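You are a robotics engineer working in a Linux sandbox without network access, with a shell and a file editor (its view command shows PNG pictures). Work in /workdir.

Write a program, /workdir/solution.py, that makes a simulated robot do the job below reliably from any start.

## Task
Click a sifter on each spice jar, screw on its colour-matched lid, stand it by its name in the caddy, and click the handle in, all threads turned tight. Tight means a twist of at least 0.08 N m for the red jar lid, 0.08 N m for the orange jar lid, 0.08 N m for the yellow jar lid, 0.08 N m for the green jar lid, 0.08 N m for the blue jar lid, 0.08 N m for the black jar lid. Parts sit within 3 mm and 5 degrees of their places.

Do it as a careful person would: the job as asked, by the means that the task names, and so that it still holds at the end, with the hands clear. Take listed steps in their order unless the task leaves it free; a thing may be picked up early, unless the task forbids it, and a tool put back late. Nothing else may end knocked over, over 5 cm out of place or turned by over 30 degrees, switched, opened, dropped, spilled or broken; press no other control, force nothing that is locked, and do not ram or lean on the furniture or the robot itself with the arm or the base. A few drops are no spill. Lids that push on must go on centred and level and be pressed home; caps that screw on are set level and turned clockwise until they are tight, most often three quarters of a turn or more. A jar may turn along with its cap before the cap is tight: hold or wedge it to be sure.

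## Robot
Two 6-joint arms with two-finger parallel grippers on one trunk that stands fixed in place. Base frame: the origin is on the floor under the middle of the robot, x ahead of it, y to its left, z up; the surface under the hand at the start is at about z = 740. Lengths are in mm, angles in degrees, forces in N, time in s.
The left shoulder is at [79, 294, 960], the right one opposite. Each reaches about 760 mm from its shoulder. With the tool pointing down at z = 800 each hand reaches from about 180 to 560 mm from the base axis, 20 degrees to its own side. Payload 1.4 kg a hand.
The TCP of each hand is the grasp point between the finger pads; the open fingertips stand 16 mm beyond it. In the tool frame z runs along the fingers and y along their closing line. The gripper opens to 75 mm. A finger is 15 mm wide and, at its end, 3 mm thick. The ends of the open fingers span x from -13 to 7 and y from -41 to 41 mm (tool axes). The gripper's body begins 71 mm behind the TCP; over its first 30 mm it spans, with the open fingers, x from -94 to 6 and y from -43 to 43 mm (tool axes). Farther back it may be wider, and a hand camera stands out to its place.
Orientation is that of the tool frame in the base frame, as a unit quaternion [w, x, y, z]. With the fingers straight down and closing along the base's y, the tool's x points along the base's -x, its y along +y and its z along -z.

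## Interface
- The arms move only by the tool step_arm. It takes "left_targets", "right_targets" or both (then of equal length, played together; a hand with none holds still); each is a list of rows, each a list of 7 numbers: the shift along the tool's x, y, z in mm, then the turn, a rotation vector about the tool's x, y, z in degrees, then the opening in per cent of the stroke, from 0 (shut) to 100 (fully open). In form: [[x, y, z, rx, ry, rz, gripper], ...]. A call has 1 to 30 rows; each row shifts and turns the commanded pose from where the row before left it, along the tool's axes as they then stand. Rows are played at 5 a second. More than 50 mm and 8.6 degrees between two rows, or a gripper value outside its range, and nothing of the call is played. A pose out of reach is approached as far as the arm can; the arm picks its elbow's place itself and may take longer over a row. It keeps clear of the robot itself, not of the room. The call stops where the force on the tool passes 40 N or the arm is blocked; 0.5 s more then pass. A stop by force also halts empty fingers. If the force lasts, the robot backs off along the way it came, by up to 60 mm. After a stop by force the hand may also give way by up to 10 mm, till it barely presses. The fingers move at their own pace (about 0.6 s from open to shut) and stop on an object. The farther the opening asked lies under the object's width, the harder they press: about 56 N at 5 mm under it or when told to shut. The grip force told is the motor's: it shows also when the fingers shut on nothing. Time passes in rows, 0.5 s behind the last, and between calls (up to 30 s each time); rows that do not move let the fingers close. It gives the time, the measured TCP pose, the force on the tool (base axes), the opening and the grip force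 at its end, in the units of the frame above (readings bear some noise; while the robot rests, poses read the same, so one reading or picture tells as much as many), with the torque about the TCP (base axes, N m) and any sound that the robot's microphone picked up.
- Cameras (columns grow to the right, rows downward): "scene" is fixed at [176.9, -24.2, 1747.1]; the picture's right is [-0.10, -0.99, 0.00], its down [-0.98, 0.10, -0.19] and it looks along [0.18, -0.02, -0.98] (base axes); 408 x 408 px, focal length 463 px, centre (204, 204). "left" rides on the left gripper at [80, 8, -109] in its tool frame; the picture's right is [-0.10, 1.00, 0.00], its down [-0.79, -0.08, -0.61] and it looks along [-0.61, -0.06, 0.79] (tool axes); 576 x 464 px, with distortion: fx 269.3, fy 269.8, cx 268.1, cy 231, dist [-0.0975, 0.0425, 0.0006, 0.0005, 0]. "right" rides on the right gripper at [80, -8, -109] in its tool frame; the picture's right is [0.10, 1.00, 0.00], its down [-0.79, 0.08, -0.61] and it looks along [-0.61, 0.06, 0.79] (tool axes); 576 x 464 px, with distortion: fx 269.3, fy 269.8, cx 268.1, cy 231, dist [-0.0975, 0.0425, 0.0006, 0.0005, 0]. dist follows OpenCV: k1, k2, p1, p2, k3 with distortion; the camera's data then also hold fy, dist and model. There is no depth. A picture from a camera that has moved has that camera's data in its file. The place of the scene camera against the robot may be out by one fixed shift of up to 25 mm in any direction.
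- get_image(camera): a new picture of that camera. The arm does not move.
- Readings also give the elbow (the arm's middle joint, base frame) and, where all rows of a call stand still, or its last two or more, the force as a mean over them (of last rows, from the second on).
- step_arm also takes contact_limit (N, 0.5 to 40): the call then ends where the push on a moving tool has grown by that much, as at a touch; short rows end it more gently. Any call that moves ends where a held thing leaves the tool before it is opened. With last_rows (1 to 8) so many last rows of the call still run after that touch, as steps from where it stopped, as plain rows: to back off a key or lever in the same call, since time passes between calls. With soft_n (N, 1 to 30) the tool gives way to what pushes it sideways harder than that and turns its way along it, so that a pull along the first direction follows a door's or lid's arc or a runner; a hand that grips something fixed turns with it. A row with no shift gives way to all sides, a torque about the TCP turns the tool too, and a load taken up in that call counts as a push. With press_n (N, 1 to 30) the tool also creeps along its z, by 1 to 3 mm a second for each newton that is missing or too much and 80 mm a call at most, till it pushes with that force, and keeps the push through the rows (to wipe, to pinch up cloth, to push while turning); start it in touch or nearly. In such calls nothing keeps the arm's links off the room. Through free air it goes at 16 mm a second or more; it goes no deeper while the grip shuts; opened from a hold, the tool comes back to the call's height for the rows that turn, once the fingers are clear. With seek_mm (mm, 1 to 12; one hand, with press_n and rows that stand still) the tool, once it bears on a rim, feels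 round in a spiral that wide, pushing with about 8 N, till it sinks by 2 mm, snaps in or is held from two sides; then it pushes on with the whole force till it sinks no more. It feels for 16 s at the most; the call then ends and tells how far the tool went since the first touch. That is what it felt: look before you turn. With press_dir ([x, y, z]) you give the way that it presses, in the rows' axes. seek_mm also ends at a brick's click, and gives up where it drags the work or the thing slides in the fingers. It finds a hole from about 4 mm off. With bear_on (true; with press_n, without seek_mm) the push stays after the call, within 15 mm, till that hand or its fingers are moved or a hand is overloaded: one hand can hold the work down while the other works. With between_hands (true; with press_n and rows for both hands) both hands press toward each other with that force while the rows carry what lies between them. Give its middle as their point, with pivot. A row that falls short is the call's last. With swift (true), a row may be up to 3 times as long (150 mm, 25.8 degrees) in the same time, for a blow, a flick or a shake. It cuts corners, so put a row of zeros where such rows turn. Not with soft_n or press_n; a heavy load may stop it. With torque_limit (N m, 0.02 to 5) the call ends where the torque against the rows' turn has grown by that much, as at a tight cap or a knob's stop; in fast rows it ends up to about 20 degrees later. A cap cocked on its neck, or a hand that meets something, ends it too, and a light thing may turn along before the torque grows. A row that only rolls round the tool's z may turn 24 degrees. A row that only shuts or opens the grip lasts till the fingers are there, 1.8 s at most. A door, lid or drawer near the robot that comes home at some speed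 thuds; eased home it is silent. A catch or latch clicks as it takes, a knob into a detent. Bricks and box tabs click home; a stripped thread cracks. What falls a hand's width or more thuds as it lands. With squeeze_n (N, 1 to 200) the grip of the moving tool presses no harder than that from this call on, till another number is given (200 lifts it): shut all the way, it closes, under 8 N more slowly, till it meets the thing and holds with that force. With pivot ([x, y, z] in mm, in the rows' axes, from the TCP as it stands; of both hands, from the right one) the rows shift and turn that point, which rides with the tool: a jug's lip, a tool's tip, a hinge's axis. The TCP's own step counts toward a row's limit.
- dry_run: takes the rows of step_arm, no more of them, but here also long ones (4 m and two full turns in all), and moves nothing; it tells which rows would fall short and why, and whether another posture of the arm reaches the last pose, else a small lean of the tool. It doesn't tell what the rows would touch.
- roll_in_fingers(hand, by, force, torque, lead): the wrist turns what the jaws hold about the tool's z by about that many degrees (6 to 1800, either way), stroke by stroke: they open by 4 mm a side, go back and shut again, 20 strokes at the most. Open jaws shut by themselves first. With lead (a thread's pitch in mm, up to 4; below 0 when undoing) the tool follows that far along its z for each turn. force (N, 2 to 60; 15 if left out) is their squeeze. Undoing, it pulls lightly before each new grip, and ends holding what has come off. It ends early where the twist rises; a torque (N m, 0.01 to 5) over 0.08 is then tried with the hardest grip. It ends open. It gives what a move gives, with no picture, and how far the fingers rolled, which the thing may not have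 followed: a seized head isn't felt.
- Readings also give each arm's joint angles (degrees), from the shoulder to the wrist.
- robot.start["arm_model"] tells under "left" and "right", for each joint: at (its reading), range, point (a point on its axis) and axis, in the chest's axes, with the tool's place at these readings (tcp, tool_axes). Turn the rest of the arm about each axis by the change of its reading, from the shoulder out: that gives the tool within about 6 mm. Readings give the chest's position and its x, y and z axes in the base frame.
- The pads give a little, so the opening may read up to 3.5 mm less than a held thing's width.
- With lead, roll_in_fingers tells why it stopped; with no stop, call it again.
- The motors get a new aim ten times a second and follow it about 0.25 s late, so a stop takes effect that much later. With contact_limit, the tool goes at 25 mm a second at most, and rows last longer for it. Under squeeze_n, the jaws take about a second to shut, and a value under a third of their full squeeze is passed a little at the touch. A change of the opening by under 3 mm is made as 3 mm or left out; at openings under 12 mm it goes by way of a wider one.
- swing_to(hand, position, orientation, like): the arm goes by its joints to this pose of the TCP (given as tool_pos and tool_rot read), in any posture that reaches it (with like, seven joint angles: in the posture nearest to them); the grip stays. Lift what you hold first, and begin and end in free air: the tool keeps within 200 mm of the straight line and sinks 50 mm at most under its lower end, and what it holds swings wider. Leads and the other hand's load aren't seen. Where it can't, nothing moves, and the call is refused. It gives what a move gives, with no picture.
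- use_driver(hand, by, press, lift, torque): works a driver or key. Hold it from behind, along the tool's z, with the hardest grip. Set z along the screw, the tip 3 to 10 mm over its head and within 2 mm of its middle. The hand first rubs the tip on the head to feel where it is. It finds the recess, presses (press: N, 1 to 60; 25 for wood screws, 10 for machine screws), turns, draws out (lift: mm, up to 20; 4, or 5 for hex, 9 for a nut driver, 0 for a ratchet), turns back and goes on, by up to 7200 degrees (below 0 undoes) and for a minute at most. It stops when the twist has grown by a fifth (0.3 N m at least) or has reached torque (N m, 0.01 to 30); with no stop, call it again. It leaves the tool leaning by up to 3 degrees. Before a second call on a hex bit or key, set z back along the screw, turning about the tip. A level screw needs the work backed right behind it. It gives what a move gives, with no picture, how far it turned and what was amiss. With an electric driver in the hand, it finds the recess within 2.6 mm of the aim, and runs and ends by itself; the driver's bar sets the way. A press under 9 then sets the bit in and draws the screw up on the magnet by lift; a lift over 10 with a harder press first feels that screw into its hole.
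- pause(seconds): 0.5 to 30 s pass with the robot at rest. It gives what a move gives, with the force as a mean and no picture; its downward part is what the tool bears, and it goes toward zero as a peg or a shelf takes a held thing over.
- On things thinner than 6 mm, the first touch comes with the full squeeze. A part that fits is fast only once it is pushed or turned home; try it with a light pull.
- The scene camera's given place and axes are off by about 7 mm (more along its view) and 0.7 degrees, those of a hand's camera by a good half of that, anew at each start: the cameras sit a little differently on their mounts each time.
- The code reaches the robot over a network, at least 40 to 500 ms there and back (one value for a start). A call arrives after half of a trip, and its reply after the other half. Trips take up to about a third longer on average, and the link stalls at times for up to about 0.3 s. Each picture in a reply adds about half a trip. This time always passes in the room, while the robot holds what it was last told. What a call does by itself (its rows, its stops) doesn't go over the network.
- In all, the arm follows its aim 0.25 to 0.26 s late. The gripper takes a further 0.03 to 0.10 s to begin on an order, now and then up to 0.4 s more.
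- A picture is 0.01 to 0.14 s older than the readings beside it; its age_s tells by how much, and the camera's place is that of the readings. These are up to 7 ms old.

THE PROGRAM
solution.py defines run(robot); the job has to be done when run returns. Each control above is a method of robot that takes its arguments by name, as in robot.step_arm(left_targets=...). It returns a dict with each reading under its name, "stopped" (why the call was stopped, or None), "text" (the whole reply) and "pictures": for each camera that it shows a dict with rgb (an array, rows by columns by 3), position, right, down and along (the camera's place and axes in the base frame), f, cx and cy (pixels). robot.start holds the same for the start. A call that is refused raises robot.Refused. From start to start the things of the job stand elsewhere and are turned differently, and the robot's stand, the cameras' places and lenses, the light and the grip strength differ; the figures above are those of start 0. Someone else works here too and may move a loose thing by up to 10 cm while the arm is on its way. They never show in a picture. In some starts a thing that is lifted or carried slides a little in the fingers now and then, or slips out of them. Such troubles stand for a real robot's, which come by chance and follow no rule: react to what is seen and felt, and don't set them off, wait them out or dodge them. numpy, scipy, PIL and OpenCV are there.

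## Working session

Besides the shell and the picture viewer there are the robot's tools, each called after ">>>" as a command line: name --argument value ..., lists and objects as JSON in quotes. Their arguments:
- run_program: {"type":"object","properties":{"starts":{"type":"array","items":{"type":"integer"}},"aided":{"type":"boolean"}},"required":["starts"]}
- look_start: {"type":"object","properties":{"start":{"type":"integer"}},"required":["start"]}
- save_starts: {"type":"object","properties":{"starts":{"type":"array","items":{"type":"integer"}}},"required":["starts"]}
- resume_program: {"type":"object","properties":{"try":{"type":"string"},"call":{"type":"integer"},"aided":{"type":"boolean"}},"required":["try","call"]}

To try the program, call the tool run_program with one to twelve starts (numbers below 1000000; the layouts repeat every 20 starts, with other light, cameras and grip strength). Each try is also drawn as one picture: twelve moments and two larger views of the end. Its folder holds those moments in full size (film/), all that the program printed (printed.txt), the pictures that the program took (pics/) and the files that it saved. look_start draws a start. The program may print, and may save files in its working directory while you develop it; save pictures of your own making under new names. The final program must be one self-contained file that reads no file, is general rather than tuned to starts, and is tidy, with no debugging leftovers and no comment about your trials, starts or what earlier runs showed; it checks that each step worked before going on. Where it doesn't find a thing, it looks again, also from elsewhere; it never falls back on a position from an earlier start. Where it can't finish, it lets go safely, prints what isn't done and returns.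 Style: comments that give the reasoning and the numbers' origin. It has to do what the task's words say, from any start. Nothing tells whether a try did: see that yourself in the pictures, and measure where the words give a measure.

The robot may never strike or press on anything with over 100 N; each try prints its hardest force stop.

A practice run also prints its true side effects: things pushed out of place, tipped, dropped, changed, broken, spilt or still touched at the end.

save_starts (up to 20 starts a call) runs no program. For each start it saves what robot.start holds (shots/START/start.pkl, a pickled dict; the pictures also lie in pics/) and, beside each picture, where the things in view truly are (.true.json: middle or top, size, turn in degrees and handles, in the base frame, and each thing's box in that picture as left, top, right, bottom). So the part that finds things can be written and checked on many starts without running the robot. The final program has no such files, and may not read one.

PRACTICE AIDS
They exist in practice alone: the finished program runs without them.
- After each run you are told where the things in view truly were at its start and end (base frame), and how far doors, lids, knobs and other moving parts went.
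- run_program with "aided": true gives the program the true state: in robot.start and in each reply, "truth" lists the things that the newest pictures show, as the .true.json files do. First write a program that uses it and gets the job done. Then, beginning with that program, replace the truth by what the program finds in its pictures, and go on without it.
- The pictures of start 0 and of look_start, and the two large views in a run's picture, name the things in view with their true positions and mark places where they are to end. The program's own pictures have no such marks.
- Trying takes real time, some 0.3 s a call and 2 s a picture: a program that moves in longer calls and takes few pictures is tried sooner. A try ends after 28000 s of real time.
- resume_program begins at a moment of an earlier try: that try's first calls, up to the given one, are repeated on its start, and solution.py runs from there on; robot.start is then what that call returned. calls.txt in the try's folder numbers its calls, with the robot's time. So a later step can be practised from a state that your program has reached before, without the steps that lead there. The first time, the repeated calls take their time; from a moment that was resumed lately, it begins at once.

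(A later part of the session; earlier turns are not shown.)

```bash
cd /workdir && sed -n 330,620p src/h_job.py
```

```text
        seat = max(HANDLE_SEATS, key=lambda seat: arm.slack_at(self.handle_pose(self.stand, seat, STAND_FLOOR)))
        self.insert(arm, lambda z: self.handle_pose(self.stand, seat, z), self.stand, STAND_SIZE[2], STAND_FLOOR)
        self.handle.put(frame(UP * STAND_FLOOR, seat[:3, :3]), LOOSE_IN_STAND, self.stand)
        self.let_go(arm)

    def lay_aside(self, arm):
        """The last resort: lower the load, as it hangs, onto the nearest free place."""
        thing, hull, obstacles = arm.held, hull_of(arm), self.obstacles()
        lowered = raised(arm.pose(), TABLE - carry(arm.pose(), hull)[:, 2].min())
        places, gaps = self.spots(thing, 15)
        for place in places[np.argsort(distances(places, thing.at) - 10 * np.minimum(gaps, 60))]:
            turned = frame(turn=[0, 0, bearing(place - arm.chain.foot) - bearing(thing.at - arm.chain.foot)])
            pose = frame(place) @ turned @ shifted(lowered, [*-thing.at[:2], -TABLE])
            if comfort(arm, raised(pose, 10), hull, obstacles) is not None:
                self.lay_down(arm, pose)
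                return
        raise Setback(f"there is no room to lay the {thing} down")

    def carries(self, arm):
        return arm.held in self.things and arm.held.holder is arm

    def note_fall(self, thing):
        """Look for a fallen thing below the hand; the handle may have dropped back into its holes."""
        if thing is self.handle:
            holder = min(self.stand, self.caddy, key=lambda holder: apart(holder.at, thing.at))
            thing.put(frame(UP * (STAND_FLOOR if holder is self.stand else HANDLE_RESTS)), LOOSE_IN_STAND, holder)
        else:
            thing.stand(*thing.at[:2])
        self.missed.add(thing)

    def unclasp(self):
        """Open the hands that have lost their load, or that hold something fixed."""
        for arm in self.arms:
            if self.carries(arm):
                if arm.still_holds():
                    arm.take(arm.held, WEIGHT[arm.held.kind])
                    continue
                self.note_fall(arm.held)
            if arm.held or arm.opening == 0:
                self.let_go(arm)


# --------------------------------------------------------------------------
# The job
# --------------------------------------------------------------------------

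# Places (for the left arm; mirrored for the right), heading, pitch and lean from which a hand's camera
# looks the table over. They differ in every joint, which tells the joints' errors apart.
LOOKOUTS = (((310, 100, 955), -5, 5, 0), ((420, 110, 955), 5, 22, -10), ((330, 280, 940), 15, 10, 10),
            ((320, 30, 935), -70, 10, -12), ((340, 60, 935), 35, 15, 0))
# Places whose surroundings together cover what the hands can reach.
DISTRICTS = np.array([(280, 0), (300, -250), (330, -480), (560, -400), (600, -130), (600, 200), (300, 280)], float)
MOST_STEPS, MOST_SETBACKS = 120, 30     # the job takes some 30 steps


class Job(Hands):
    def __init__(self, robot):
        super().__init__(robot)
        self.searches = 0

    def get_bearings(self):
        # Where the scene camera stands low at the side, a parked arm hides what shows before it moves.
        survey = self.overview(self.view_from_above())
        for arm in self.arms:
            side = SIDE[arm.hand]
            for (x, y, z), heading, pitch, lean in LOOKOUTS:
                self.travel(arm, pointing([x, y * side, z], heading * side, pitch, lean * side))
                self.look(arm)
        if not self.known:
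            raise Setback("nothing of the job is to be seen")
        survey.view.pose = self.scene_camera(self.belief.mean)
        self.map_table(survey.view)

    def comb_table(self):
        """Look everywhere for what hasn't been found, each time from another side."""
        self.searches += 1
        self.overview()
        for place in DISTRICTS:
            views = list(self.viewpoints(place))
            if views and len(self.known) < len(self.things):
                arm, pose = views[self.searches % len(views)]
                self.travel(arm, pose)
                self.look(arm)

    def find_missed(self):
        """Look for what isn't in its place: from above, then from close by and from several sides."""
        if self.missed:
            self.overview()
        for thing in [t for t in self.things if t in self.missed]:
            for arm, pose in self.viewpoints(thing.at) if thing in self.missed else ():
                if thing in self.missed:
                    self.travel(arm, pose)
                    self.look(arm)
            if thing in self.missed:
                print(f"The {thing} can't be found.")
                self.missed.discard(thing)
                # The handle is tall: keep clear of where it may still be.
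                thing.put(thing.pose() if thing is self.handle else None, np.zeros(6))

    def keen(self, arm):
        """Changing arms takes time."""
        return 0.0 if arm.parked else 0.6

    def nearest_foot(self, point):
        return min(apart(point, arm.chain.foot) for arm in self.arms)

    def jars_at_hand(self):
        return [thing for thing in self.loose() if thing.kind == "jar"]

    def relays(self, thing, here, there):
        """No one grip serves at both ends: set the thing down in between."""
        place = self.halfway(thing, here, there)
        if place is not None:
            yield lambda: self.shift(thing, place, here)

    def righting_steps(self):
        """A fallen jar is taken with the hand slanted toward its foot, so that a quarter turn stands it up.
        If it lies the wrong way round for that, it is first laid anew."""
        fallen = [jar for jar in self.jars if jar.fallen]
        for jar in fallen:
            here = self.holds(jar, jar.at)
            righting = {grip: here[grip] for grip in here if grip[1] in RIGHTING}
            with self.supposing(jar, jar.at):
                place = self.halfway(jar, righting, righting)
            if place is not None:
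                yield lambda: self.shift(jar, place, righting)
            way = self.bed(jar, here)
            if way:
                yield lambda: self.lay_anew(jar, *way)
        yield from self.clearing_steps([(jar, jar.at) for jar in fallen])

    def bench_steps(self):
        """Lids are turned with the hand upright, which only reaches 46 cm: bring the jars within that."""
        for jar in sorted(self.jars_at_hand(), key=lambda jar: self.nearest_foot(jar.at)):
            if not jar.fast and not self.turnable(jar):
                here = self.holds(jar, jar.at)
                place = self.bench(jar, here)
                if place is not None:
                    yield lambda: self.shift(jar, place, here)

    def sifter_steps(self):
        sifters = [thing for thing in self.loose() if thing.kind == "sifter"]
        jars = [jar for jar in self.jars_at_hand() if not jar.top]
        if not (sifters and jars):
            return
        heres = {sifter: self.holds(sifter, sifter.at) for sifter in sifters}
        theres = {jar: self.holds(sifters[0], jar.at + UP * SIFTER_RESTS, onto=jar) for jar in jars}
        ways = {sifter: [(shared(heres[sifter], theres[jar]), jar) for jar in jars
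                         if shared(heres[sifter], theres[jar])] for sifter in sifters}
        # The sifter with the fewest jars open to it chooses first.
        for sifter in sorted(sifters, key=lambda s: (not ways[s], len(ways[s]), self.nearest_foot(s.at))):
            if ways[sifter]:
                way, jar = max(ways[sifter], key=lambda option: option[0][0] + self.keen(option[0][1]))
                yield lambda: self.click_sifter(sifter, jar, *way[1:])
            else:
                yield from self.relays(sifter, heres[sifter], max(theres.values(), key=len))

    def lid_steps(self):
        options = []
        for jar in [jar for jar in self.jars_at_hand() if jar.top and not jar.fast]:
            lid, spans = self.lid_of(jar), {arm: self.turning_range(arm, jar, jar.at) for arm in self.arms}
            there = {(arm, 0): ((span[1] - span[0]) / 100, span) for arm, span in spans.items() if span}
            if jar.top == "lid" and there:
                arm = max(there, key=lambda grip: there[grip][0])[0]
                yield lambda: self.tighten(jar, arm, spans[arm])
            elif lid in self.loose():
                here = self.holds(lid, lid.at)
                way = shared(here, there)
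                rank = way[0] / 10 + self.keen(way[1]) if way else max([self.keen(a) for a, _ in here] + [0])
                options.append((rank, lid, jar, way, here, there))
        for _, lid, jar, way, here, there in sorted(options, key=lambda option: -option[0]):
            if way:
                yield lambda: self.put_lid_on(jar, way[1], *way[3:])
            else:
                yield from self.relays(lid, here, there)

    def well_steps(self, jars):
        """Far wells first: reaching for them, the hand's camera passes low over the near ones."""
        for jar in sorted(jars, key=lambda jar: -self.nearest_foot(self.well(jar)) - self.well(jar)[0] / 2):
            here, there = self.holds(jar, jar.at), self.holds(jar, self.well(jar))
            way = shared(here, there)
            if way:
                yield lambda: self.stand_in_well(jar, *way[1:])
            else:
                yield from self.relays(jar, here, there)

    def handle_steps(self):
        handle = self.handle
        if handle in self.known and handle.holder and not handle.fast and self.caddy_is_filled():
            options = [(merit, arm, grip, seat) for arm in self.arms for merit, grip, seat in self.handle_grasps(arm)]
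            if options:
                yield lambda: self.fit_handle(*max(options, key=lambda option: option[0])[1:])

    def clearing_steps(self, needs):
        """Where the hand can't get to one of these things at its place, move away what is in its way."""
        for thing, base in needs:
            for other in [] if self.holds(thing, base) else self.loose():
                if other is thing or apart(other.at, base) > 200:
                    continue
                with self.supposing(other, NOWHERE):
                    grips = foremost(self.holds(thing, base))
                here = self.holds(other, other.at)

                def judge(place):
                    leg = shared(here, self.holds(other, place, foremost(here)))
                    with self.supposing(other, place):
                        if leg and self.holds(thing, base, grips):
                            return leg[0] + 3 * (other.kind == "jar" and self.turnable(other))

                if grips and here:
                    place = self.best_spot(other, 15, lambda places: -distances(places, other.at) / 300, judge)
                    if place is not None:
                        yield lambda: self.shift(other, place, here)

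    def steps(self):
        """All that can be done next, in the task's order. Only what can't be done at all is passed over."""
        def where(things):
            return [(thing, thing.at) for thing in things if thing in self.loose()]

        if not self.bare.any():
            yield self.get_bearings
        if len(self.known) < len(self.things) and self.searches < 3:
            yield self.comb_table
        yield from self.righting_steps()
        yield from self.bench_steps()
        yield from self.sifter_steps()
        yield from self.clearing_steps(where(self.sifters))
        yield from self.lid_steps()
        yield from self.clearing_steps(where(self.lids + [jar for jar in self.jars if not jar.fast]))
        if self.caddy in self.known:
            capped = [jar for jar in self.jars_at_hand() if jar.fast]
            yield from self.well_steps(capped)
            yield from self.clearing_steps(where(capped) + [(jar, self.well(jar)) for jar in capped])
            yield from self.handle_steps()
        if not all(arm.parked for arm in self.arms):
            yield self.overview     # the hands end clear of the work, and all is checked once more

    def next_step(self):
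        self.sort_colours()
        return next(self.steps(), None)

    def work(self):
        setbacks = 0
        for count in itertools.count():
            try:
                self.attempt = None
                self.unclasp()
                self.find_missed()
                for arm in self.arms:
                    if arm.held:
                        self.unload(arm)
                if count >= MOST_STEPS or setbacks >= MOST_SETBACKS:
                    for arm in self.arms:
                        self.park(arm)
                    break
                step = self.next_step()
                if step is None:
                    break
                step()
            except (Setback, self.robot.Refused) as setback:
                print(f"Setback: {setback}.")
                setbacks += 1
                self.failed += [self.attempt] if self.attempt else []
                if setbacks > MOST_SETBACKS + 8:
                    break
        self.report()

    def report(self):
        undone = []
        for jar in self.jars:
            lacks = [words for words, done in (("sifter", jar.top), ("tight lid", jar.fast),
                                               ("place in the caddy", jar.holder is self.caddy)) if not done]
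            undone += [f"the {jar} lacks its {', '.join(lacks)}"] if lacks else []
        undone += [] if self.handle.fast else ["the handle isn't clicked in"]
        undone += [f"the {arm.hand} hand still holds the {arm.held}" for arm in self.arms if arm.held]
        undone += self.doubts
        print("Not done: " + "; ".join(undone) + "." if undone else "The job is done.")


def run(robot):
    Job(robot).work()
```

```bash
cd /workdir && cat src/f_room.py
```

```text
# --------------------------------------------------------------------------
# The room: what stands where, and what the hand would touch
# --------------------------------------------------------------------------

LOOSE_IN_STAND = np.array([0.5, 0.5, 0.5, 2.0, 0.3, 0.7])       # the handle may lean by some degrees in it
PROPS = (0, 15, 30, -15)        # tilts of a fallen jar: flat, or with an end on the card, the caddy or a lid


def footprint(thing):
    """Half length, half width and corner radius of the space that a thing takes on the table."""
    if thing.fallen:
        return (*FALLEN_SIZE[:2] / 2, 0)
    return {"sifter": (0, 0, SIFTER_R), "lid": (0, 0, LID_R), "jar": (0, 0, LID_R),
            "caddy": (*CADDY_SIZE[:2] / 2, 0), "stand": (*STAND_SIZE[:2] / 2, 0),
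            "handle": (LEG_X - 3, 0, GRIP_R)}[thing.kind]


def gap_to(thing, points):
    """Level distance from points to a thing's footprint."""
    pose, (length, width, radius) = thing.pose(), footprint(thing)
    local = (np.asarray(points)[..., :2] - pose[:2, 3]) @ rot([0, 0, bearing(pose[:3, 0])])[:2, :2]
    return np.linalg.norm(np.maximum(np.abs(local) - [length, width], 0), axis=-1) - radius


def propped(pose, tilt, eye):
    """The pose of a fallen jar that is seen from eye where a flat one would be at pose, but whose
    mouth (or, below zero, foot) is lifted by something under it."""
    radius, angle = FALLEN[2, 3], np.radians(abs(tilt))
    middle = carry(pose, UP * radius)
    rise = JAR_H / 2 * np.sin(angle) + radius * (np.cos(angle) - 1)
    middle = middle + (eye - middle) * rise / (eye[2] - middle[2])
    return frame(middle, pose[:3, :3] @ rot([0, -tilt, 0])) @ frame(-UP * radius)


def hand_points(width):
    """Points on the hand's hull in the tool frame: fingers, rails, motor, camera and wrist."""
    points = []
    for z, front, thick in ((16, -5, 3), (10, -11, 4.2), (4, -17.5, 5.3), (-3, -24, 6.5), (-11, -30.5, 8),
                            (-20, -40, 12), (-30, -50, 16.5), (-41, -68, 21), (-53, -90, 24.5)):
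        points += itertools.product(np.linspace(front, 5.5, 2 - int(front / 14)),
                                    (-width / 2 - thick, width / 2 + thick), [z])
    points += itertools.product(np.linspace(-94, 8, 5), np.linspace(-62, 62, 6), (-60, -90))
    points += itertools.product((74, 102), (-22, 0, 22), (-104, -132))
    points += itertools.product((25, 50), (-12, 12), [-108])
    for z in (-125, -165, -200):
        points += list(arc(36, z, 8, centre=(-44, 0))[0])
    return np.array(points, float)


def hide_arm(view, arm):
    """Mask an arm in the scene camera's view. Its links are up to 90 mm thick, and a motor stands out at the wrist."""
    joints, axes, _ = arm.chain.joint_lines(arm.q)
    motor = joints[4] + 60 * arm.chain.side * axes[4]
    joints = carry(arm.footing(arm.belief.mean), [*joints[:4], motor, joints[4]])
    corners = np.array(list(itertools.product((-45, 45), repeat=3)))
    for start, end in zip(joints, [*joints[1:], carry(arm.pose(), [-44, 0, -100])]):
        view.hide(np.vstack([start + corners, end + corners]), 2)
    view.hide(carry(arm.pose(), hand_points(arm.width)), 2)


def hull_of(arm):
    """Points on the hand and round the ends of what it holds, in the tool frame."""
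    points, held = hand_points(max(arm.width, arm.opening * STROKE / 100)), arm.held
    if held is None:
        return points
    if held.kind == "handle":
        load = np.array([[x, 0, z] for x in (-LEG_X, LEG_X) for z in (0, 40)], float)
    else:
        load = np.vstack([arc(footprint(held)[2], z, 10)[0] for z in (0, height_of(held))] + [np.zeros(3)])
    return np.vstack([points, carry(held.local(), load)])


class Obstacles:
    """Things as upright blocks with rounded corners, with the table, the robot's plate and its arms' feet."""

    def __init__(self, things, robot_shift):
        blocks = [(*t.at[:2], bearing(t.pose()[:3, 0]), *footprint(t), t.at[2] + height_of(t)) for t in things]
        blocks += [(robot_shift, 0, 0, PLATE_EDGE, 434, 0, PLATE_TOP)]
        blocks += [(robot_shift + 60, 300 * side, 0, 0, 0, 66, 1010) for side in SIDE.values()]
        self.x, self.y, yaw, self.length, self.width, self.radius, self.top = np.array(blocks).T[:, :, None]
        self.cos, self.sin = np.cos(np.radians(yaw)), np.sin(np.radians(yaw))

    def distances(self, points):
        x, y = points[:, 0] - self.x, points[:, 1] - self.y
        aside = np.hypot(np.maximum(np.abs(self.cos * x + self.sin * y) - self.length, 0),
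                         np.maximum(np.abs(self.cos * y - self.sin * x) - self.width, 0)) - self.radius
        above = points[:, 2] - self.top
        return np.where((aside > 0) & (above > 0), np.hypot(aside, above), np.maximum(aside, above)).min(0)

    def clearance(self, pose, hull):
        """mm to spare, beyond what the hand may stray: 2 mm at the TCP and 3 degrees about it."""
        points, lever = carry(pose, hull), np.linalg.norm(hull, axis=1)
        off_table = (points[:, 2] - TABLE - 4)[np.hypot(hull[:, 0], hull[:, 2] - 8) > 22]     # the pads may skim it
        return min((self.distances(points) - 2 - 0.05 * lever).min(), off_table.min())


class Room:
    def __init__(self, robot):
        self.robot = robot
        belief = self.belief = Belief()
        self.arms = [Arm(robot, hand, belief) for hand in SIDE]
        self.arms[0].other, self.arms[1].other = self.arms[::-1]
        self.scene_pose = given_pose(robot.start["pictures"]["scene"])
        self.scene_error = belief.add([12, 12, 20, 0.6, 0.6, 0.6])
        self.caddy, self.stand, self.handle = (Thing(belief, kind) for kind in ("caddy", "stand", "handle"))
        self.jars = [Thing(belief, "jar", colour) for colour in WELLS]
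        self.lids = [Thing(belief, "lid", colour) for colour in WELLS]
        self.sifters = [Thing(belief, "sifter") for _ in WELLS]
        self.handle.put(frame(UP * STAND_FLOOR), LOOSE_IN_STAND, self.stand)
        self.all_lids = list(self.lids)     # self.lids and self.sifters hold those not yet on a jar
        self.attempt = None     # what a hand is about to do
        self.failed = []        # the attempts in which something went wrong
        self.doubts = []        # what was done, but didn't pass its check
        self.missed = set()     # things not seen where they were believed to be
        self.vacancies = []     # (thing, place), for each time that a hand's camera hasn't seen it there
        self.bare = np.zeros(GRID.shape[:2], bool)      # table that is known to be table

    @property
    def things(self):
        return [self.caddy, self.stand, self.handle, *self.jars, *self.lids, *self.sifters]

    @property
    def known(self):
        return [t for t in self.things if t.rough is not None and getattr(t.holder, "rough", 0) is not None]

    def lid_of(self, jar):
        return next(lid for lid in self.all_lids if lid.colour == jar.colour)

    def well(self, jar, height=WELL_FLOOR):
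        return carry(self.caddy.pose(), [*WELLS[jar.colour], height])

    def caddy_is_filled(self):
        return all(jar in self.known and jar.holder is self.caddy for jar in self.jars)

    def obstacles(self, *but):
        return Obstacles([t for t in self.known if t not in but and not isinstance(t.holder, Arm)],
                         max(self.belief.mean[arm.foot[0]] for arm in self.arms))

    def scene_camera(self, values):
        return nudged(self.scene_pose, values[self.scene_error])

    def view_of(self, arm):
        picture = self.robot.get_image(camera=arm.hand)["pictures"][arm.hand]
        arm.note_picture(picture)
        view = View(picture, arm.camera())
        if arm.finger_sightings < 2 and not arm.held:
            self.sight_fingers(arm, view)
        hide_hand(view, arm)
        return view

    def fit(self, arm, view, may_stray):
        """Fit a hand camera's picture. Where that goes badly, allow for a hand that is a degree off in its
        joints, or for a load that has slid by some mm; but that is believed only if it fits clearly better."""
        belief, mean, cov = self.belief, self.belief.mean, self.belief.cov

        def allowing(stray, slide):
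            belief.mean, belief.cov = mean.copy(), cov.copy()
            belief.loosen(arm.play, stray * PLAY)
            if arm.held:
                arm.allow_slide(slide)
            return Survey(belief, view, arm.camera, np.r_[arm.index, arm.mount], self.known).run()

        best, stray = allowing(0, 0.4), 0
        if may_stray:
            other = allowing(10, 0.4)
            if other.agreement() > best.agreement() + 0.15:
                best, stray = other, 10
        for slide in (3, 8) if arm.held else ():
            if best.support.get(arm.held, 0) < 0.85:
                other = allowing(stray, slide)
                if other.support.get(arm.held, 0) > best.support.get(arm.held, 0) + 0.15:
                    best = other
        return best.adopt()

    def look(self, arm):
        view = self.view_of(arm)
        before = self.belief.mean.copy(), self.belief.cov.copy()
        survey = self.fit(arm, view, may_stray=False)
        if survey.agreement() < 0.5:        # the arm may still have been swaying
            self.belief.mean, self.belief.cov = before
            arm.send([], rest=3)
            survey = self.fit(arm, self.view_of(arm), may_stray=True)
        self.vacancies = [(thing, place) for thing, place in self.vacancies if not survey.sees(thing)]
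        self.study(survey)
        self.vacancies += [(thing, thing.at) for thing in self.missed if survey.misses(thing)]
        chart = Chart(survey.view)
        for thing in self.jars + self.lids if chart.table is not None else ():
            if thing.holder is None and not thing.fallen and thing in survey.things and survey.sees(thing):
                thing.votes[chart.colour_of(thing, survey.things)] += 1
        return survey

    def ruled_out(self, survey, thing):
        """From far above, other things can pass for a part; two close looks overrule that."""
        return (survey.camera_index is self.scene_error
                and sum(other is thing and apart(thing.at, place) < 15 for other, place in self.vacancies) >= 2)

    def sort_colours(self):
        """From above, paprika and cayenne look much alike: go by what the close pictures have shown."""
        for group in [jar for jar in self.jars if jar.top != "lid"], self.lids:
            def merit(colours):
                return sum(t.votes[colour] + (t.colour == colour) / 2 for t, colour in zip(group, colours))

            for thing, colour in zip(group, max(itertools.permutations([t.colour for t in group]), key=merit)):
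                thing.colour = colour

    def sight_fingers(self, arm, view):
        """The fingers show how the camera sits on the hand, if what is behind them is bright."""
        before = self.belief.mean.copy(), self.belief.cov.copy()
        survey = Survey(self.belief, view, arm.camera, np.r_[arm.index, arm.mount], [arm.fingers]).run()
        if survey.support.get(arm.fingers, 0) >= 0.85:
            arm.finger_sightings += 1
        else:
            self.belief.mean, self.belief.cov = before
        view.pose = arm.camera()

    def view_from_above(self):
        view = View(self.robot.get_image(camera="scene")["pictures"]["scene"], self.scene_camera(self.belief.mean))
        for arm in self.arms:
            hide_arm(view, arm)
        return view

    def look_from_above(self, view):
        survey = Survey(self.belief, view, self.scene_camera, self.scene_error, self.known).run()
        survey.support.update({thing: 0.0 for thing in survey.support if self.ruled_out(survey, thing)})
        return self.study(survey)

    def map_table(self, view):
        """Where a thing may be set down: among the parts, or on wood 45 mm from all else."""
        points = np.c_[GRID.reshape(-1, 2), np.full(GRID.size // 2, TABLE)]
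        wood = ndimage.uniform_filter(Chart(view).likeness("table", 0.0), 3) > 0.35
        taken = np.any([hides(t, view.eye, points) for t in self.known], 0).reshape(wood.shape)
        among = np.zeros(wood.shape, np.uint8)
        cells = np.array([(t.at[:2] - GRID[0, 0])[::-1] / CELL for t in self.known], np.int32)
        cv2.fillConvexPoly(among, cv2.convexHull(cells), 1)
        inner = ndimage.distance_transform_edt(wood | ndimage.binary_dilation(taken | (among > 0), iterations=3))
        regions = ndimage.label((inner * CELL > 45) | (among > 0))[0]
        self.bare = regions == regions[among > 0][0]

    def study(self, survey):
        """After the fit of what is known, look for what is unknown or no longer in its place."""
        free = [t for t in self.known if t.holder is None and t is not self.handle]
        for thing in free:
            if survey.visible.get(thing, 0) > 0.25 and not survey.sees(thing):
                self.confirm(survey, thing, thing.pose(), thing.fallen, 0.6)      # it may only have been nudged
        if self.handle.holder in (self.stand, self.caddy) and 0 < survey.support.get(self.handle, 0) < 0.6:
            self.find_lean(survey)
        self.missed = {t for t in self.known
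                       if not survey.sees(t) and (t in self.missed or t in free and survey.misses(t))}
        wanted = [t for t in self.things if t is not self.handle and (t.rough is None or t in self.missed)]
        if wanted:
            self.find(survey, wanted)
            survey.things = self.known
        return survey

    def find_lean(self, survey):
        """The handle may have tipped the other way in its holes, by up to 5 degrees: search for it by itself."""
        belief, handle = self.belief, self.handle
        before = belief.mean.copy(), belief.cov.copy()
        belief.loosen(handle.index, 1.5 * LOOSE_IN_STAND)
        check = Survey(belief, survey.view, survey.camera_of, survey.camera_index, self.known).run([handle])
        if check.support.get(handle, 0) > survey.support[handle] + 0.1:
            survey.support[handle] = check.support[handle]
        else:
            belief.mean, belief.cov = before
            survey.view.pose = survey.camera_of(belief.mean)

    def postures(self, thing):
        """How a thing may be found (height over the table, fallen or not), and where: once the work has
        begun, a jar that was dropped may lie on its side or stand on the caddy."""
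        found = {(0.0, False): True}
        if thing.fast and self.caddy in self.known:
            in_well = np.min([distances(GRID, self.well(jar)) for jar in self.jars], 0) < 7
            on_top = (gap_to(self.caddy, GRID) <= 0) & ~in_well
            found = {(0.0, False): gap_to(self.caddy, GRID) > 15,
                     (WELL_FLOOR, False): in_well, (CADDY_SIZE[2], False): on_top}
        if thing.kind == "jar" and self.bare.any():
            found[0.0, True] = found[0.0, False]
        return found

    def find(self, survey, wanted):
        chart = Chart(survey.view)
        if chart.table is None:
            return
        filled = [jar.colour for jar in self.jars if jar.holder is self.caddy]
        scores = {}
        for thing in wanted:
            for posture, where in self.postures(thing).items():
                score, turn = chart.scores(thing, *posture, filled)
                scores[thing, posture] = score * where, turn
        for _ in range(len(wanted) + 8):
            placed = [t for t in self.known if t not in wanted and t.holder is None]
            free = np.min([gap_to(t, GRID) for t in placed] + [np.full(GRID.shape[:2], 99)], 0)
            options = []
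            for (thing, (floor, fallen)), (score, turn) in scores.items():
                # A thing is moved by 10 cm at most, and like things are laid out together.
                near = [thing] if thing.rough is not None else [t for t in placed if t.kind == thing.kind]
                stray = np.min([gap_to(t, GRID) for t in near], 0) if near else 0
                merit = score - np.maximum(stray - 130, 0) / 1500
                merit *= (floor > 0) | (free > sum(footprint(thing)[1:]) - 8)
                cell = np.unravel_index(merit.argmax(), merit.shape)
                if thing in wanted and merit[cell] > 0.4:
                    # The caddy goes first, as parts of it look like the stand, and the black lid last.
                    rank = {"caddy": 1, "black lid": -1}.get(str(thing), 0) - 0.1 * fallen
                    options.append((rank + merit[cell], thing, floor, fallen, cell, turn[cell]))
            if not options:
                return
            _, thing, floor, fallen, cell, yaw = max(options, key=lambda option: option[0])
            pose = frame([*GRID[cell], TABLE + floor], [0, 0, yaw])
            poses = [propped(pose, tilt, survey.view.eye) for tilt in PROPS] if fallen else [pose]
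            if any(self.confirm(survey, thing, pose, fallen) for pose in poses):
                wanted.remove(thing)
                thing.votes.clear()
            else:
                scores[thing, (floor, fallen)][0][distances(GRID, GRID[cell]) < 20] = 0

    def confirm(self, survey, thing, pose, fallen, least=0.0):
        """Accept that a thing stands at about this pose if enough of its outline fits there."""
        # The caddy's colours can't be mistaken; wood on wood and glass have faint edges.
        share, spread = (0.68, 5) if fallen else ({"caddy": 0.3, "stand": 0.5, "jar": 0.58}.get(thing.kind, 0.66), 3)
        if thing is self.stand and survey.view.eye[2] < TABLE + 800:
            share, spread = 0.78, 7     # from low down, its sides look like its top, which puts it up to 2 cm off
        belief, camera = self.belief, survey.view.pose
        before = thing.rough, thing.holder, thing.fallen, belief.mean.copy(), belief.cov.copy()
        thing.put(pose, Thing.ON_TABLE * spread, fallen=fallen)
        if fallen and lean_of(pose) > 3:        # it rests on its lower end, at a tilt that is still to be fitted
            thing.may_turn(pose[:3, 1], carry(pose, [-JAR_H / 2 * np.sign(pose[2, 0]), 0, 0]), 6)
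        check = Survey(belief, survey.view, lambda values: camera, [], self.known).run([thing])
        if check.support.get(thing, 0) < max(share, least) or self.ruled_out(survey, thing):
            thing.rough, thing.holder, thing.fallen, belief.mean, belief.cov = before
            return False
        survey.support[thing], survey.visible[thing] = check.support[thing], check.visible[thing]
        self.missed.discard(thing)
        top = thing.at + UP * height_of(thing)

        def placed_by(values):
            error = survey.camera_of(values) @ inverse(camera)
            eye, way = carry(error, camera[:3, 3]), error[:3, :3] @ (top - camera[:3, 3])
            return frame(eye + way * (top[2] - eye[2]) / way[2], [0, 0, rotvec(error[:3, :3])[2]])

        belief.loosen(thing.index, Thing.ON_TABLE * 1.5)
        belief.tie(thing.index, belief.slopes(placed_by, survey.camera_index))
        return True
```

```bash
cd /workdir && cat src/b_belief.py && cat src/e_find.py && sed -n 1,90p src/a_geom.py
```

```text
# --------------------------------------------------------------------------
# Belief: one Kalman filter over the arms' errors, the cameras' and all places
# --------------------------------------------------------------------------

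class Belief:
    def __init__(self):
        self.mean = np.zeros(0)
        self.cov = np.zeros((0, 0))

    def add(self, spread, mean=0.0):
        spread = np.asarray(spread, float)
        index = np.arange(len(self.mean), len(self.mean) + len(spread))
        self.mean = np.r_[self.mean, np.zeros(len(spread))]
        self.cov = np.pad(self.cov, (0, len(spread)))
        self.reset(index, spread, mean)
        return index

    def reset(self, index, spread, mean=0.0):
        self.mean[index] = mean
        self.cov[index] = 0
        self.cov[:, index] = 0
        self.cov[index, index] = np.square(spread)

    def tie(self, index, slopes):
        """Let freshly reset values also share the errors of those that they were derived from."""
        shared = slopes @ self.cov
        self.cov[index] += shared
        self.cov[:, index] += shared.T
        self.cov[np.ix_(index, index)] += shared @ slopes.T

    def loosen(self, index, spread):
        """spread: a deviation for each value, or rows of changes that they may make together."""
        ways = np.diag(spread) if np.ndim(spread) == 1 else spread
        self.cov[np.ix_(index, index)] += ways.T @ ways

    def fade(self, index, keep, spread):
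        """Let values that wander about zero lose all but the share keep of what was known."""
        self.mean[index] *= keep
        self.cov[index] *= keep[:, None]
        self.cov[:, index] *= keep
        self.loosen(index, np.sqrt(1 - keep ** 2) * spread)

    def slopes(self, pose_of, index):
        """How a pose (a function of the values) shifts and turns with each value."""
        pose, result = pose_of(self.mean), np.zeros((6, len(self.mean)))
        for i in index:
            values = self.mean.copy()
            values[i] += 1e-3
            result[:, i] = twist(pose, pose_of(values)) / 1e-3
        return result


class Thing:
    """A rigid thing: a rough pose, in the base frame or in its holder's, and a correction to it.
    Its origin is the middle of its underside."""

    ON_TABLE = np.array([1, 1, 0.01, 0.01, 0.01, 1])

    def __init__(self, belief, kind, colour=None):
        self.belief, self.kind, self.colour = belief, kind, colour
        self.index = belief.add(np.zeros(6))
        self.rough = None       # None while its place is unknown
        self.holder = None      # an arm, or the thing that it sits in
        self.fallen = False     # a jar that lies on its side
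        self.top = None         # of a jar: None, "sifter" or "lid"
        self.turned = 0.0       # of a jar: how many degrees its lid has been turned
        self.fast = False       # a jar's lid is tight, the handle has clicked in
        self.votes = collections.Counter()      # the colours that close pictures have shown it to have

    def __str__(self):
        return " ".join(filter(None, (self.colour, self.kind)))

    def stand(self, x, y, yaw=0.0, spread=2.0):
        self.put(frame([x, y, TABLE], [0, 0, yaw]), self.ON_TABLE * spread)

    def put(self, pose, spread, holder=None, fallen=False):
        self.rough, self.holder, self.fallen = pose, holder, fallen
        self.belief.reset(self.index, spread)

    def local(self, values=None):
        values = self.belief.mean if values is None else values
        return nudged(self.rough, values[self.index])

    def pose(self, values=None):
        local = self.local(values)
        return local if self.holder is None else self.holder.pose(values) @ local

    def may_turn(self, axis, pivot, degrees):
        """Allow for a turn about an axis through pivot, both in the holder's frame."""
        turn = degrees * np.asarray(axis)
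        self.belief.loosen(self.index, np.r_[np.cross(np.radians(turn), self.local()[:3, 3] - pivot), turn][None])

    @property
    def at(self):
        return self.pose()[:3, 3]

    @property
    def depends_on(self):
        return self.index if self.holder is None else np.r_[self.index, self.holder.index]


# --------------------------------------------------------------------------
# Cameras
# --------------------------------------------------------------------------

def given_pose(picture):
    u, _, v = np.linalg.svd(np.array([picture["right"], picture["down"], picture["along"]], float).T)
    return frame(picture["position"], u @ v)


def behind_plate(eye, points):
    """Which points the plate hides from a camera over it; the robot may stand 10 mm further out."""
    ahead = PLATE_EDGE + 10 - eye[0]
    share = ahead / np.maximum(points[..., 0] - eye[0], 1e-6)
    return (ahead > 0) & (eye[2] + share * (points[..., 2] - eye[2]) < PLATE_TOP)


class View:
    """A picture with its lens and the best known pose of its camera."""

    def __init__(self, picture, pose):
        self.smooth = cv2.GaussianBlur(np.ascontiguousarray(picture["rgb"], np.float32), (0, 0), 0.6)
        self.focal = np.array([picture["f"], picture.get("fy", picture["f"])], float)
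        self.centre = np.array([picture["cx"], picture["cy"]], float)
        self.dist = np.array(picture.get("dist", np.zeros(5)), float)
        self.pose = pose
        self.hidden = np.zeros(self.smooth.shape[:2], np.uint8)

    @property
    def eye(self):
        return self.pose[:3, 3]

    def project(self, points):
        local = (np.asarray(points, float) - self.eye) @ self.pose[:3, :3]
        depth = np.maximum(local[..., 2], 1.0)
        x, y = np.clip(local[..., 0] / depth, -3, 3), np.clip(local[..., 1] / depth, -3, 3)
        k1, k2, p1, p2, k3 = self.dist
        r = x * x + y * y
        gain = 1 + r * (k1 + r * (k2 + r * k3))
        return np.stack([x * gain + 2 * p1 * x * y + p2 * (r + 2 * x * x),
                         y * gain + p1 * (r + 2 * y * y) + 2 * p2 * x * y], -1) * self.focal + self.centre

    def sample(self, pixels, image=None):
        image = self.smooth if image is None else image
        pixels = np.asarray(pixels, np.float32)
        grid = pixels.reshape(-1, pixels.shape[-2], 2)
        values = cv2.remap(image, grid[..., 0], grid[..., 1], cv2.INTER_LINEAR,
                           borderMode=cv2.BORDER_REPLICATE)
        return values.reshape(pixels.shape[:-1] + image.shape[2:])

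    def shows(self, pixels, border=3):
        height, width = self.hidden.shape
        inside = ((pixels > border) & (pixels < [width - 1 - border, height - 1 - border])).all(-1)
        return inside & (self.sample(pixels, self.hidden) == 0)

    def faces(self, points):
        return ((points - self.eye) @ self.pose[:3, 2] > 35) & ~behind_plate(self.eye, points)

    def hide(self, corners, grow):
        """Mask the convex body with these corners."""
        mix = np.linspace(0, 1, 5)[:, None, None, None]
        points = (mix * corners[:, None] + (1 - mix) * corners[None]).reshape(-1, 3)
        points = points[(points - self.eye) @ self.pose[:3, 2] > 10]
        if len(points):
            hull = cv2.convexHull(np.clip(self.project(points), -3000, 3000).astype(np.int32))
            cv2.fillConvexPoly(self.hidden, hull, 255)
            cv2.polylines(self.hidden, [hull], True, 255, 2 * grow + 1)

    def patch(self, other):
        """Fill in what is masked here from another picture of the same fixed camera, at the same exposure."""
        fill, both = self.hidden > other.hidden, (self.hidden | other.hidden) == 0
        gain = np.median((self.smooth[both] + 1) / (other.smooth[both] + 1), 0)
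        self.smooth[fill], self.hidden[fill] = gain * other.smooth[fill], 0


# --------------------------------------------------------------------------
# Finding: colour patterns, looked for all over the table
# --------------------------------------------------------------------------

CELL = 3.0
GRID = np.stack(np.meshgrid(np.arange(120, 900, CELL), np.arange(-660, 540, CELL), indexing="ij"), -1)

# A tint is log red/green, log blue/green and log brightness, each less that of the table,
# which takes out the light's and the camera's cast.
TINTS = {
    "table": (0, 0, 0), "white": (-0.14, 0.18, 0.6), "glass": (-0.15, 0.17, 0.2),
    "wood": (0.17, -0.13, -0.36), "well": (0.12, -0.04, -0.75),
    "red lid": (0.93, 0.14, -0.4), "orange lid": (0.51, -0.72, -0.18), "yellow lid": (0.04, -0.85, 0.06),
    "green lid": (-0.75, -0.36, -0.37), "blue lid": (-0.65, 0.79, -0.3), "black lid": (-0.17, 0.23, -0.72),
    "red spice": (0.5, 0.09, -0.58), "orange spice": (0.45, -0.02, -0.38), "yellow spice": (0.11, -0.44, -0.26),
    "green spice": (-0.17, -0.1, -0.47), "blue spice": (-0.08, 0.04, 0.16), "black spice": (-0.08, 0.14, -0.56),
    "red label": (0.35, 0.08, -0.1), "orange label": (0.24, -0.1, 0.1), "yellow label": (0.04, -0.5, 0.07),
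    "green label": (-0.22, -0.05, 0.0), "blue label": (-0.14, 0.43, 0.0), "black label": (-0.06, 0.12, -0.2)}

# The first two values of the tint of a jar's label or a lid's side, which don't catch the glare.
HUES = {"red": (0.76, 0.03), "orange": (0.49, -0.58), "yellow": (0.1, -0.9),
        "green": (-0.53, -0.33), "blue": (-0.34, 0.6), "black": (-0.06, 0.1)}


def ring(radius, count, centre=(0, 0)):
    return arc(radius, 0, count, centre=centre)[0][:, :2]


def patch(xs, ys):
    return np.array(list(itertools.product(xs, ys)), float)


def pattern(thing, fallen, filled):
    """What a thing looks like from above: tint, height, points and weight. A weight below zero
    marks where that tint must end. A perfect match scores 1. filled: the caddy's wells with jars."""
    def disc(tint, z, radius):
        return [(tint, z, np.vstack([ring(radius - 4, 12), ring(radius / 4, 4)]), 1),
                (tint, z, ring(radius + 5, 16), -1)]

    if fallen:
        paint, z, across = thing.colour + " lid", FALLEN_SIZE[2] - 4, (-13, -4, 4, 13)
        return [(paint, z, patch((-8, 9), across), 0.4), (paint, z, patch((-8, 0, 9), (-29, 29)), -0.4),
                (thing.colour + " spice", z, patch((-29, -19), across), 0.3),
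                (paint if thing.top == "lid" else "glass", z, patch((27, 35), (-9, 0, 9)), 0.3)]
    if thing.kind == "sifter" or thing.top == "sifter":
        return disc("white", height_of(thing), SIFTER_R)
    if thing.kind == "lid" or thing.top == "lid":
        return disc(thing.colour + " lid", height_of(thing), LID_R)
    if thing.kind == "jar":
        return [("glass", JAR_H, ring(16, 16), 0.5), ("glass", JAR_H, ring(7, 8), -0.2),
                (thing.colour + " spice", JAR_H, ring(7, 8), 0.5),
                (thing.colour + " spice", JAR_H, ring(16, 16), -0.2), ("table", JAR_H, ring(16, 16), -0.5)]
    if thing.kind == "caddy":
        z = CADDY_SIZE[2]
        between = np.vstack([patch((-96, -33, 33, 96), (-56, -16, 16, 56)), patch((-66, 0, 66), [0])])
        parts = [("wood", z, between, 0.3)]
        for colour, (x, y) in WELLS.items():
            label = patch((x - 18, x, x + 18), [np.sign(y) * LABEL_Y])
            if colour in filled:
                parts += [(colour + " lid", WELL_FLOOR + CAPPED_H, ring(17, 6, (x, y)), 0.7 / 6)]
            else:
                parts += [("well", z, ring(13, 3, (x, y)), 0.3 / 6), (colour + " label", z, label, 0.4 / 6)]
        return parts
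    z = STAND_SIZE[2]
    return [("wood", z, patch((-42, -20, 0, 20, 42), (-19, 19)), 0.7),
            ("wood", z, rectangle(STAND_SIZE + 16, z, count=4)[0][:, :2], -0.7),
            ("wood", STAND_FLOOR + GRIP_Z, patch((-14, 0, 14), [0]), 0.3)]


class Chart:
    """A view laid out on level planes over the table."""

    def __init__(self, view):
        self.view, self.planes, self.likenesses = view, {}, {}
        colours, shown = self.plane(0.0)
        middle = shown & (np.abs(GRID - [450, -80]) < [220, 320]).all(-1)
        self.table = np.median(colours[middle], 0) if middle.sum() > 500 else None

    def plane(self, z):
        if z not in self.planes:
            points = np.dstack([GRID, np.full(GRID.shape[:2], TABLE + z)])
            pixels = self.view.project(points)
            image = cv2.GaussianBlur(self.view.smooth, (0, 0), 0.01 + 1.2 * self.view.dist.any())
            self.planes[z] = self.view.sample(pixels, image), self.view.shows(pixels) & self.view.faces(points)
        return self.planes[z]

    def tints(self, colours):
        logs = np.log((colours + 12) / (self.table + 12))      # 12 grey levels calm the dark's grain
        return np.stack([logs[..., 0] - logs[..., 1], logs[..., 2] - logs[..., 1], logs.mean(-1)], -1)

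    def colour(self, tint):
        red, blue, bright = TINTS[tint]
        return (self.table + 12) * np.exp(np.array([red, 0, blue]) + bright - (red + blue) / 3) - 12

    def likeness(self, tint, z, sheen=0.0):
        """0 to 1 for each cell. Hues hold to 0.06; strong colours also vary in strength."""
        if (tint, z, sheen) not in self.likenesses:
            colours, shown = self.plane(z)
            # Light adds up before the picture's gamma of about 2.
            expected = np.sqrt(self.colour(tint) ** 2 + sheen * self.colour("white") ** 2)
            distances = []
            for wanted in self.tints(np.array([expected, np.minimum(expected, 252)])):      # it may burn out
                off, strength = self.tints(colours) - wanted, np.hypot(*wanted[:2])
                along = off[..., :2] @ wanted[:2] / (strength + 1e-9)
                across = (off[..., :2] ** 2).sum(-1) - along ** 2
                distances.append(across / (0.06 + 0.1 * strength) ** 2 + (along / (0.05 + 0.3 * strength)) ** 2
                                 + (off[..., 2] / 0.35) ** 2)
            self.likenesses[tint, z, sheen] = (np.exp(-np.minimum(*distances) / 2) * shown).astype(np.float32)
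        return self.likenesses[tint, z, sheen]

    def scores(self, thing, floor, fallen, filled):
        """For each cell, how well the thing would fit there, floor mm over the table, and at which turn."""
        best, turn = np.full(GRID.shape[:2], -1.0, np.float32), np.zeros(GRID.shape[:2])
        rim, (rows, columns) = 45, best.shape
        # A lid's glossy top may mirror a lamp, which washes its colour out.
        sheens = (0.0, 0.06, 0.18, 0.4) if "lid" in (thing.kind, thing.top) else (0.0,)
        yaws = range(0, 360, 10) if fallen else range(0, {"caddy": 360, "stand": 180}.get(thing.kind, 1), 4)
        for sheen, yaw in itertools.product(sheens, yaws):
            score = np.full_like(best, -0.4 * sheen)
            for tint, z, points, weight in pattern(thing, fallen, filled):
                image = np.pad(self.likeness(tint, floor + z, sheen), rim)
                cells = np.rint(points @ rot([0, 0, yaw])[:2, :2].T / CELL).astype(int) + rim
                score += weight / len(cells) * sum(image[i:i + rows, j:j + columns] for i, j in cells)
            turn[score > best] = yaw
            best = np.maximum(best, score)
        # A picture of it on the instruction card has no table round it.
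        around = ndimage.uniform_filter(self.likeness("table", 0.0), 101 if floor or thing.kind == "caddy" else 41)
        return best * np.clip(around / 0.15, 0, 1), turn

    def colour_of(self, thing, others):
        """The colour of a jar's label or a lid's side, or None if too little of it shows."""
        view, pose = self.view, thing.pose()
        eye = carry(inverse(pose), view.eye)
        heights = np.linspace(32, 48, 5) if thing.kind == "jar" else np.linspace(4, 19, 5)
        points = carry(pose, np.vstack([arc(22.5, z, 9, np.arctan2(eye[1], eye[0]), 0.7)[0] for z in heights]))
        pixels = view.project(points)
        shown = view.shows(pixels) & view.faces(points)
        shown &= ~np.any([hides(other, view.eye, points) for other in others if other is not thing], 0)
        if shown.sum() < 25 or np.hypot(*eye[:2]) < 45:
            return None
        tints = self.tints(view.sample(pixels)[shown])
        hue = np.median(tints[tints[:, 2] <= np.median(tints[:, 2]), :2], 0)      # without the white lettering
        return min(HUES, key=lambda colour: np.linalg.norm(hue - HUES[colour]))
"""Fill a spice caddy: a sifter and the matching lid on each jar, each jar by its name, the handle clicked in.

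The arms are soft and read their pose some millimetres and degrees wrong, while the parts fit to about a
millimetre. So nothing is done blind. The things are found by their colours, their outlines are fitted to every
picture, and one Kalman filter estimates their places together with the errors of both arms and all cameras.

The work is a loop: pick the next step that the present state allows, do it, and check it by sight, by the
fingers' width, by how deep a part sank, by its click or by its twist. A step that fails raises Setback; the
hands are then freed, what has moved or fallen is looked for, and the loop plans anew.

Lengths are in mm, angles in degrees, forces in N and torques in N m, in the base frame unless said otherwise.
"""
import collections
import contextlib
import itertools

import cv2
import numpy as np
from scipy import ndimage

SIDE = {"left": 1, "right": -1}
TABLE = 740.0
PLATE_EDGE, PLATE_TOP = 164.0, 860.0    # the robot's own base plate
UP = np.array([0.0, 0.0, 1.0])
DOWN = np.diag([-1.0, 1.0, -1.0])       # the tool's axes with the fingers straight down


# --------------------------------------------------------------------------
# Poses: 4 x 4 matrices, mm and degrees
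# --------------------------------------------------------------------------

def rot(vector):
    return cv2.Rodrigues(np.radians(np.asarray(vector, float)))[0]


def rotvec(matrix):
    """Rotation vector of a matrix, exact for tiny turns too."""
    skew = np.array([matrix[2, 1] - matrix[1, 2], matrix[0, 2] - matrix[2, 0],
                     matrix[1, 0] - matrix[0, 1]]) / 2
    sine, cosine = np.linalg.norm(skew), (np.trace(matrix) - 1) / 2
    if cosine < -0.9:
        return np.degrees(cv2.Rodrigues(np.ascontiguousarray(matrix))[0].ravel())
    return np.degrees(skew * (np.arctan2(sine, cosine) / sine if sine > 1e-12 else 1))


def frame(position=(0, 0, 0), turn=(0, 0, 0)):
    pose = np.eye(4)
    pose[:3, :3] = turn if np.ndim(turn) == 2 else rot(turn)
    pose[:3, 3] = position
    return pose


def inverse(pose):
    return frame(-pose[:3, :3].T @ pose[:3, 3], pose[:3, :3].T)


def carry(pose, points):
    return np.asarray(points, float) @ pose[:3, :3].T + pose[:3, 3]


def shifted(pose, shift):
    return frame(shift) @ pose


def raised(pose, height):
    return shifted(pose, UP * height)


def twist(start, end):
    """Shift and turn from one pose to another, in base axes."""
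    return np.r_[end[:3, 3] - start[:3, 3], rotvec(end[:3, :3] @ start[:3, :3].T)]


def nudged(pose, step):
    return frame(pose[:3, 3] + step[:3], rot(step[3:]) @ pose[:3, :3])


def line(start, end, mm=25.0, degrees=7.0):
    """Evenly spaced poses after start, up to and including end."""
    step = twist(start, end)
    count = int(max(1, np.ceil(np.linalg.norm(step[:3]) / mm),
                    np.ceil(np.linalg.norm(step[3:]) / degrees)))
    return [nudged(start, step * (i + 1) / count) for i in range(count)]


def pointing(position, heading=0.0, pitch=0.0, lean=0.0):
    """Tool pose: fingers down, leaned to the left, pitched forward, turned to heading."""
    return frame(position, rot([0, 0, heading]) @ rot([0, -pitch, 0]) @ rot([lean, 0, 0]) @ DOWN)
```

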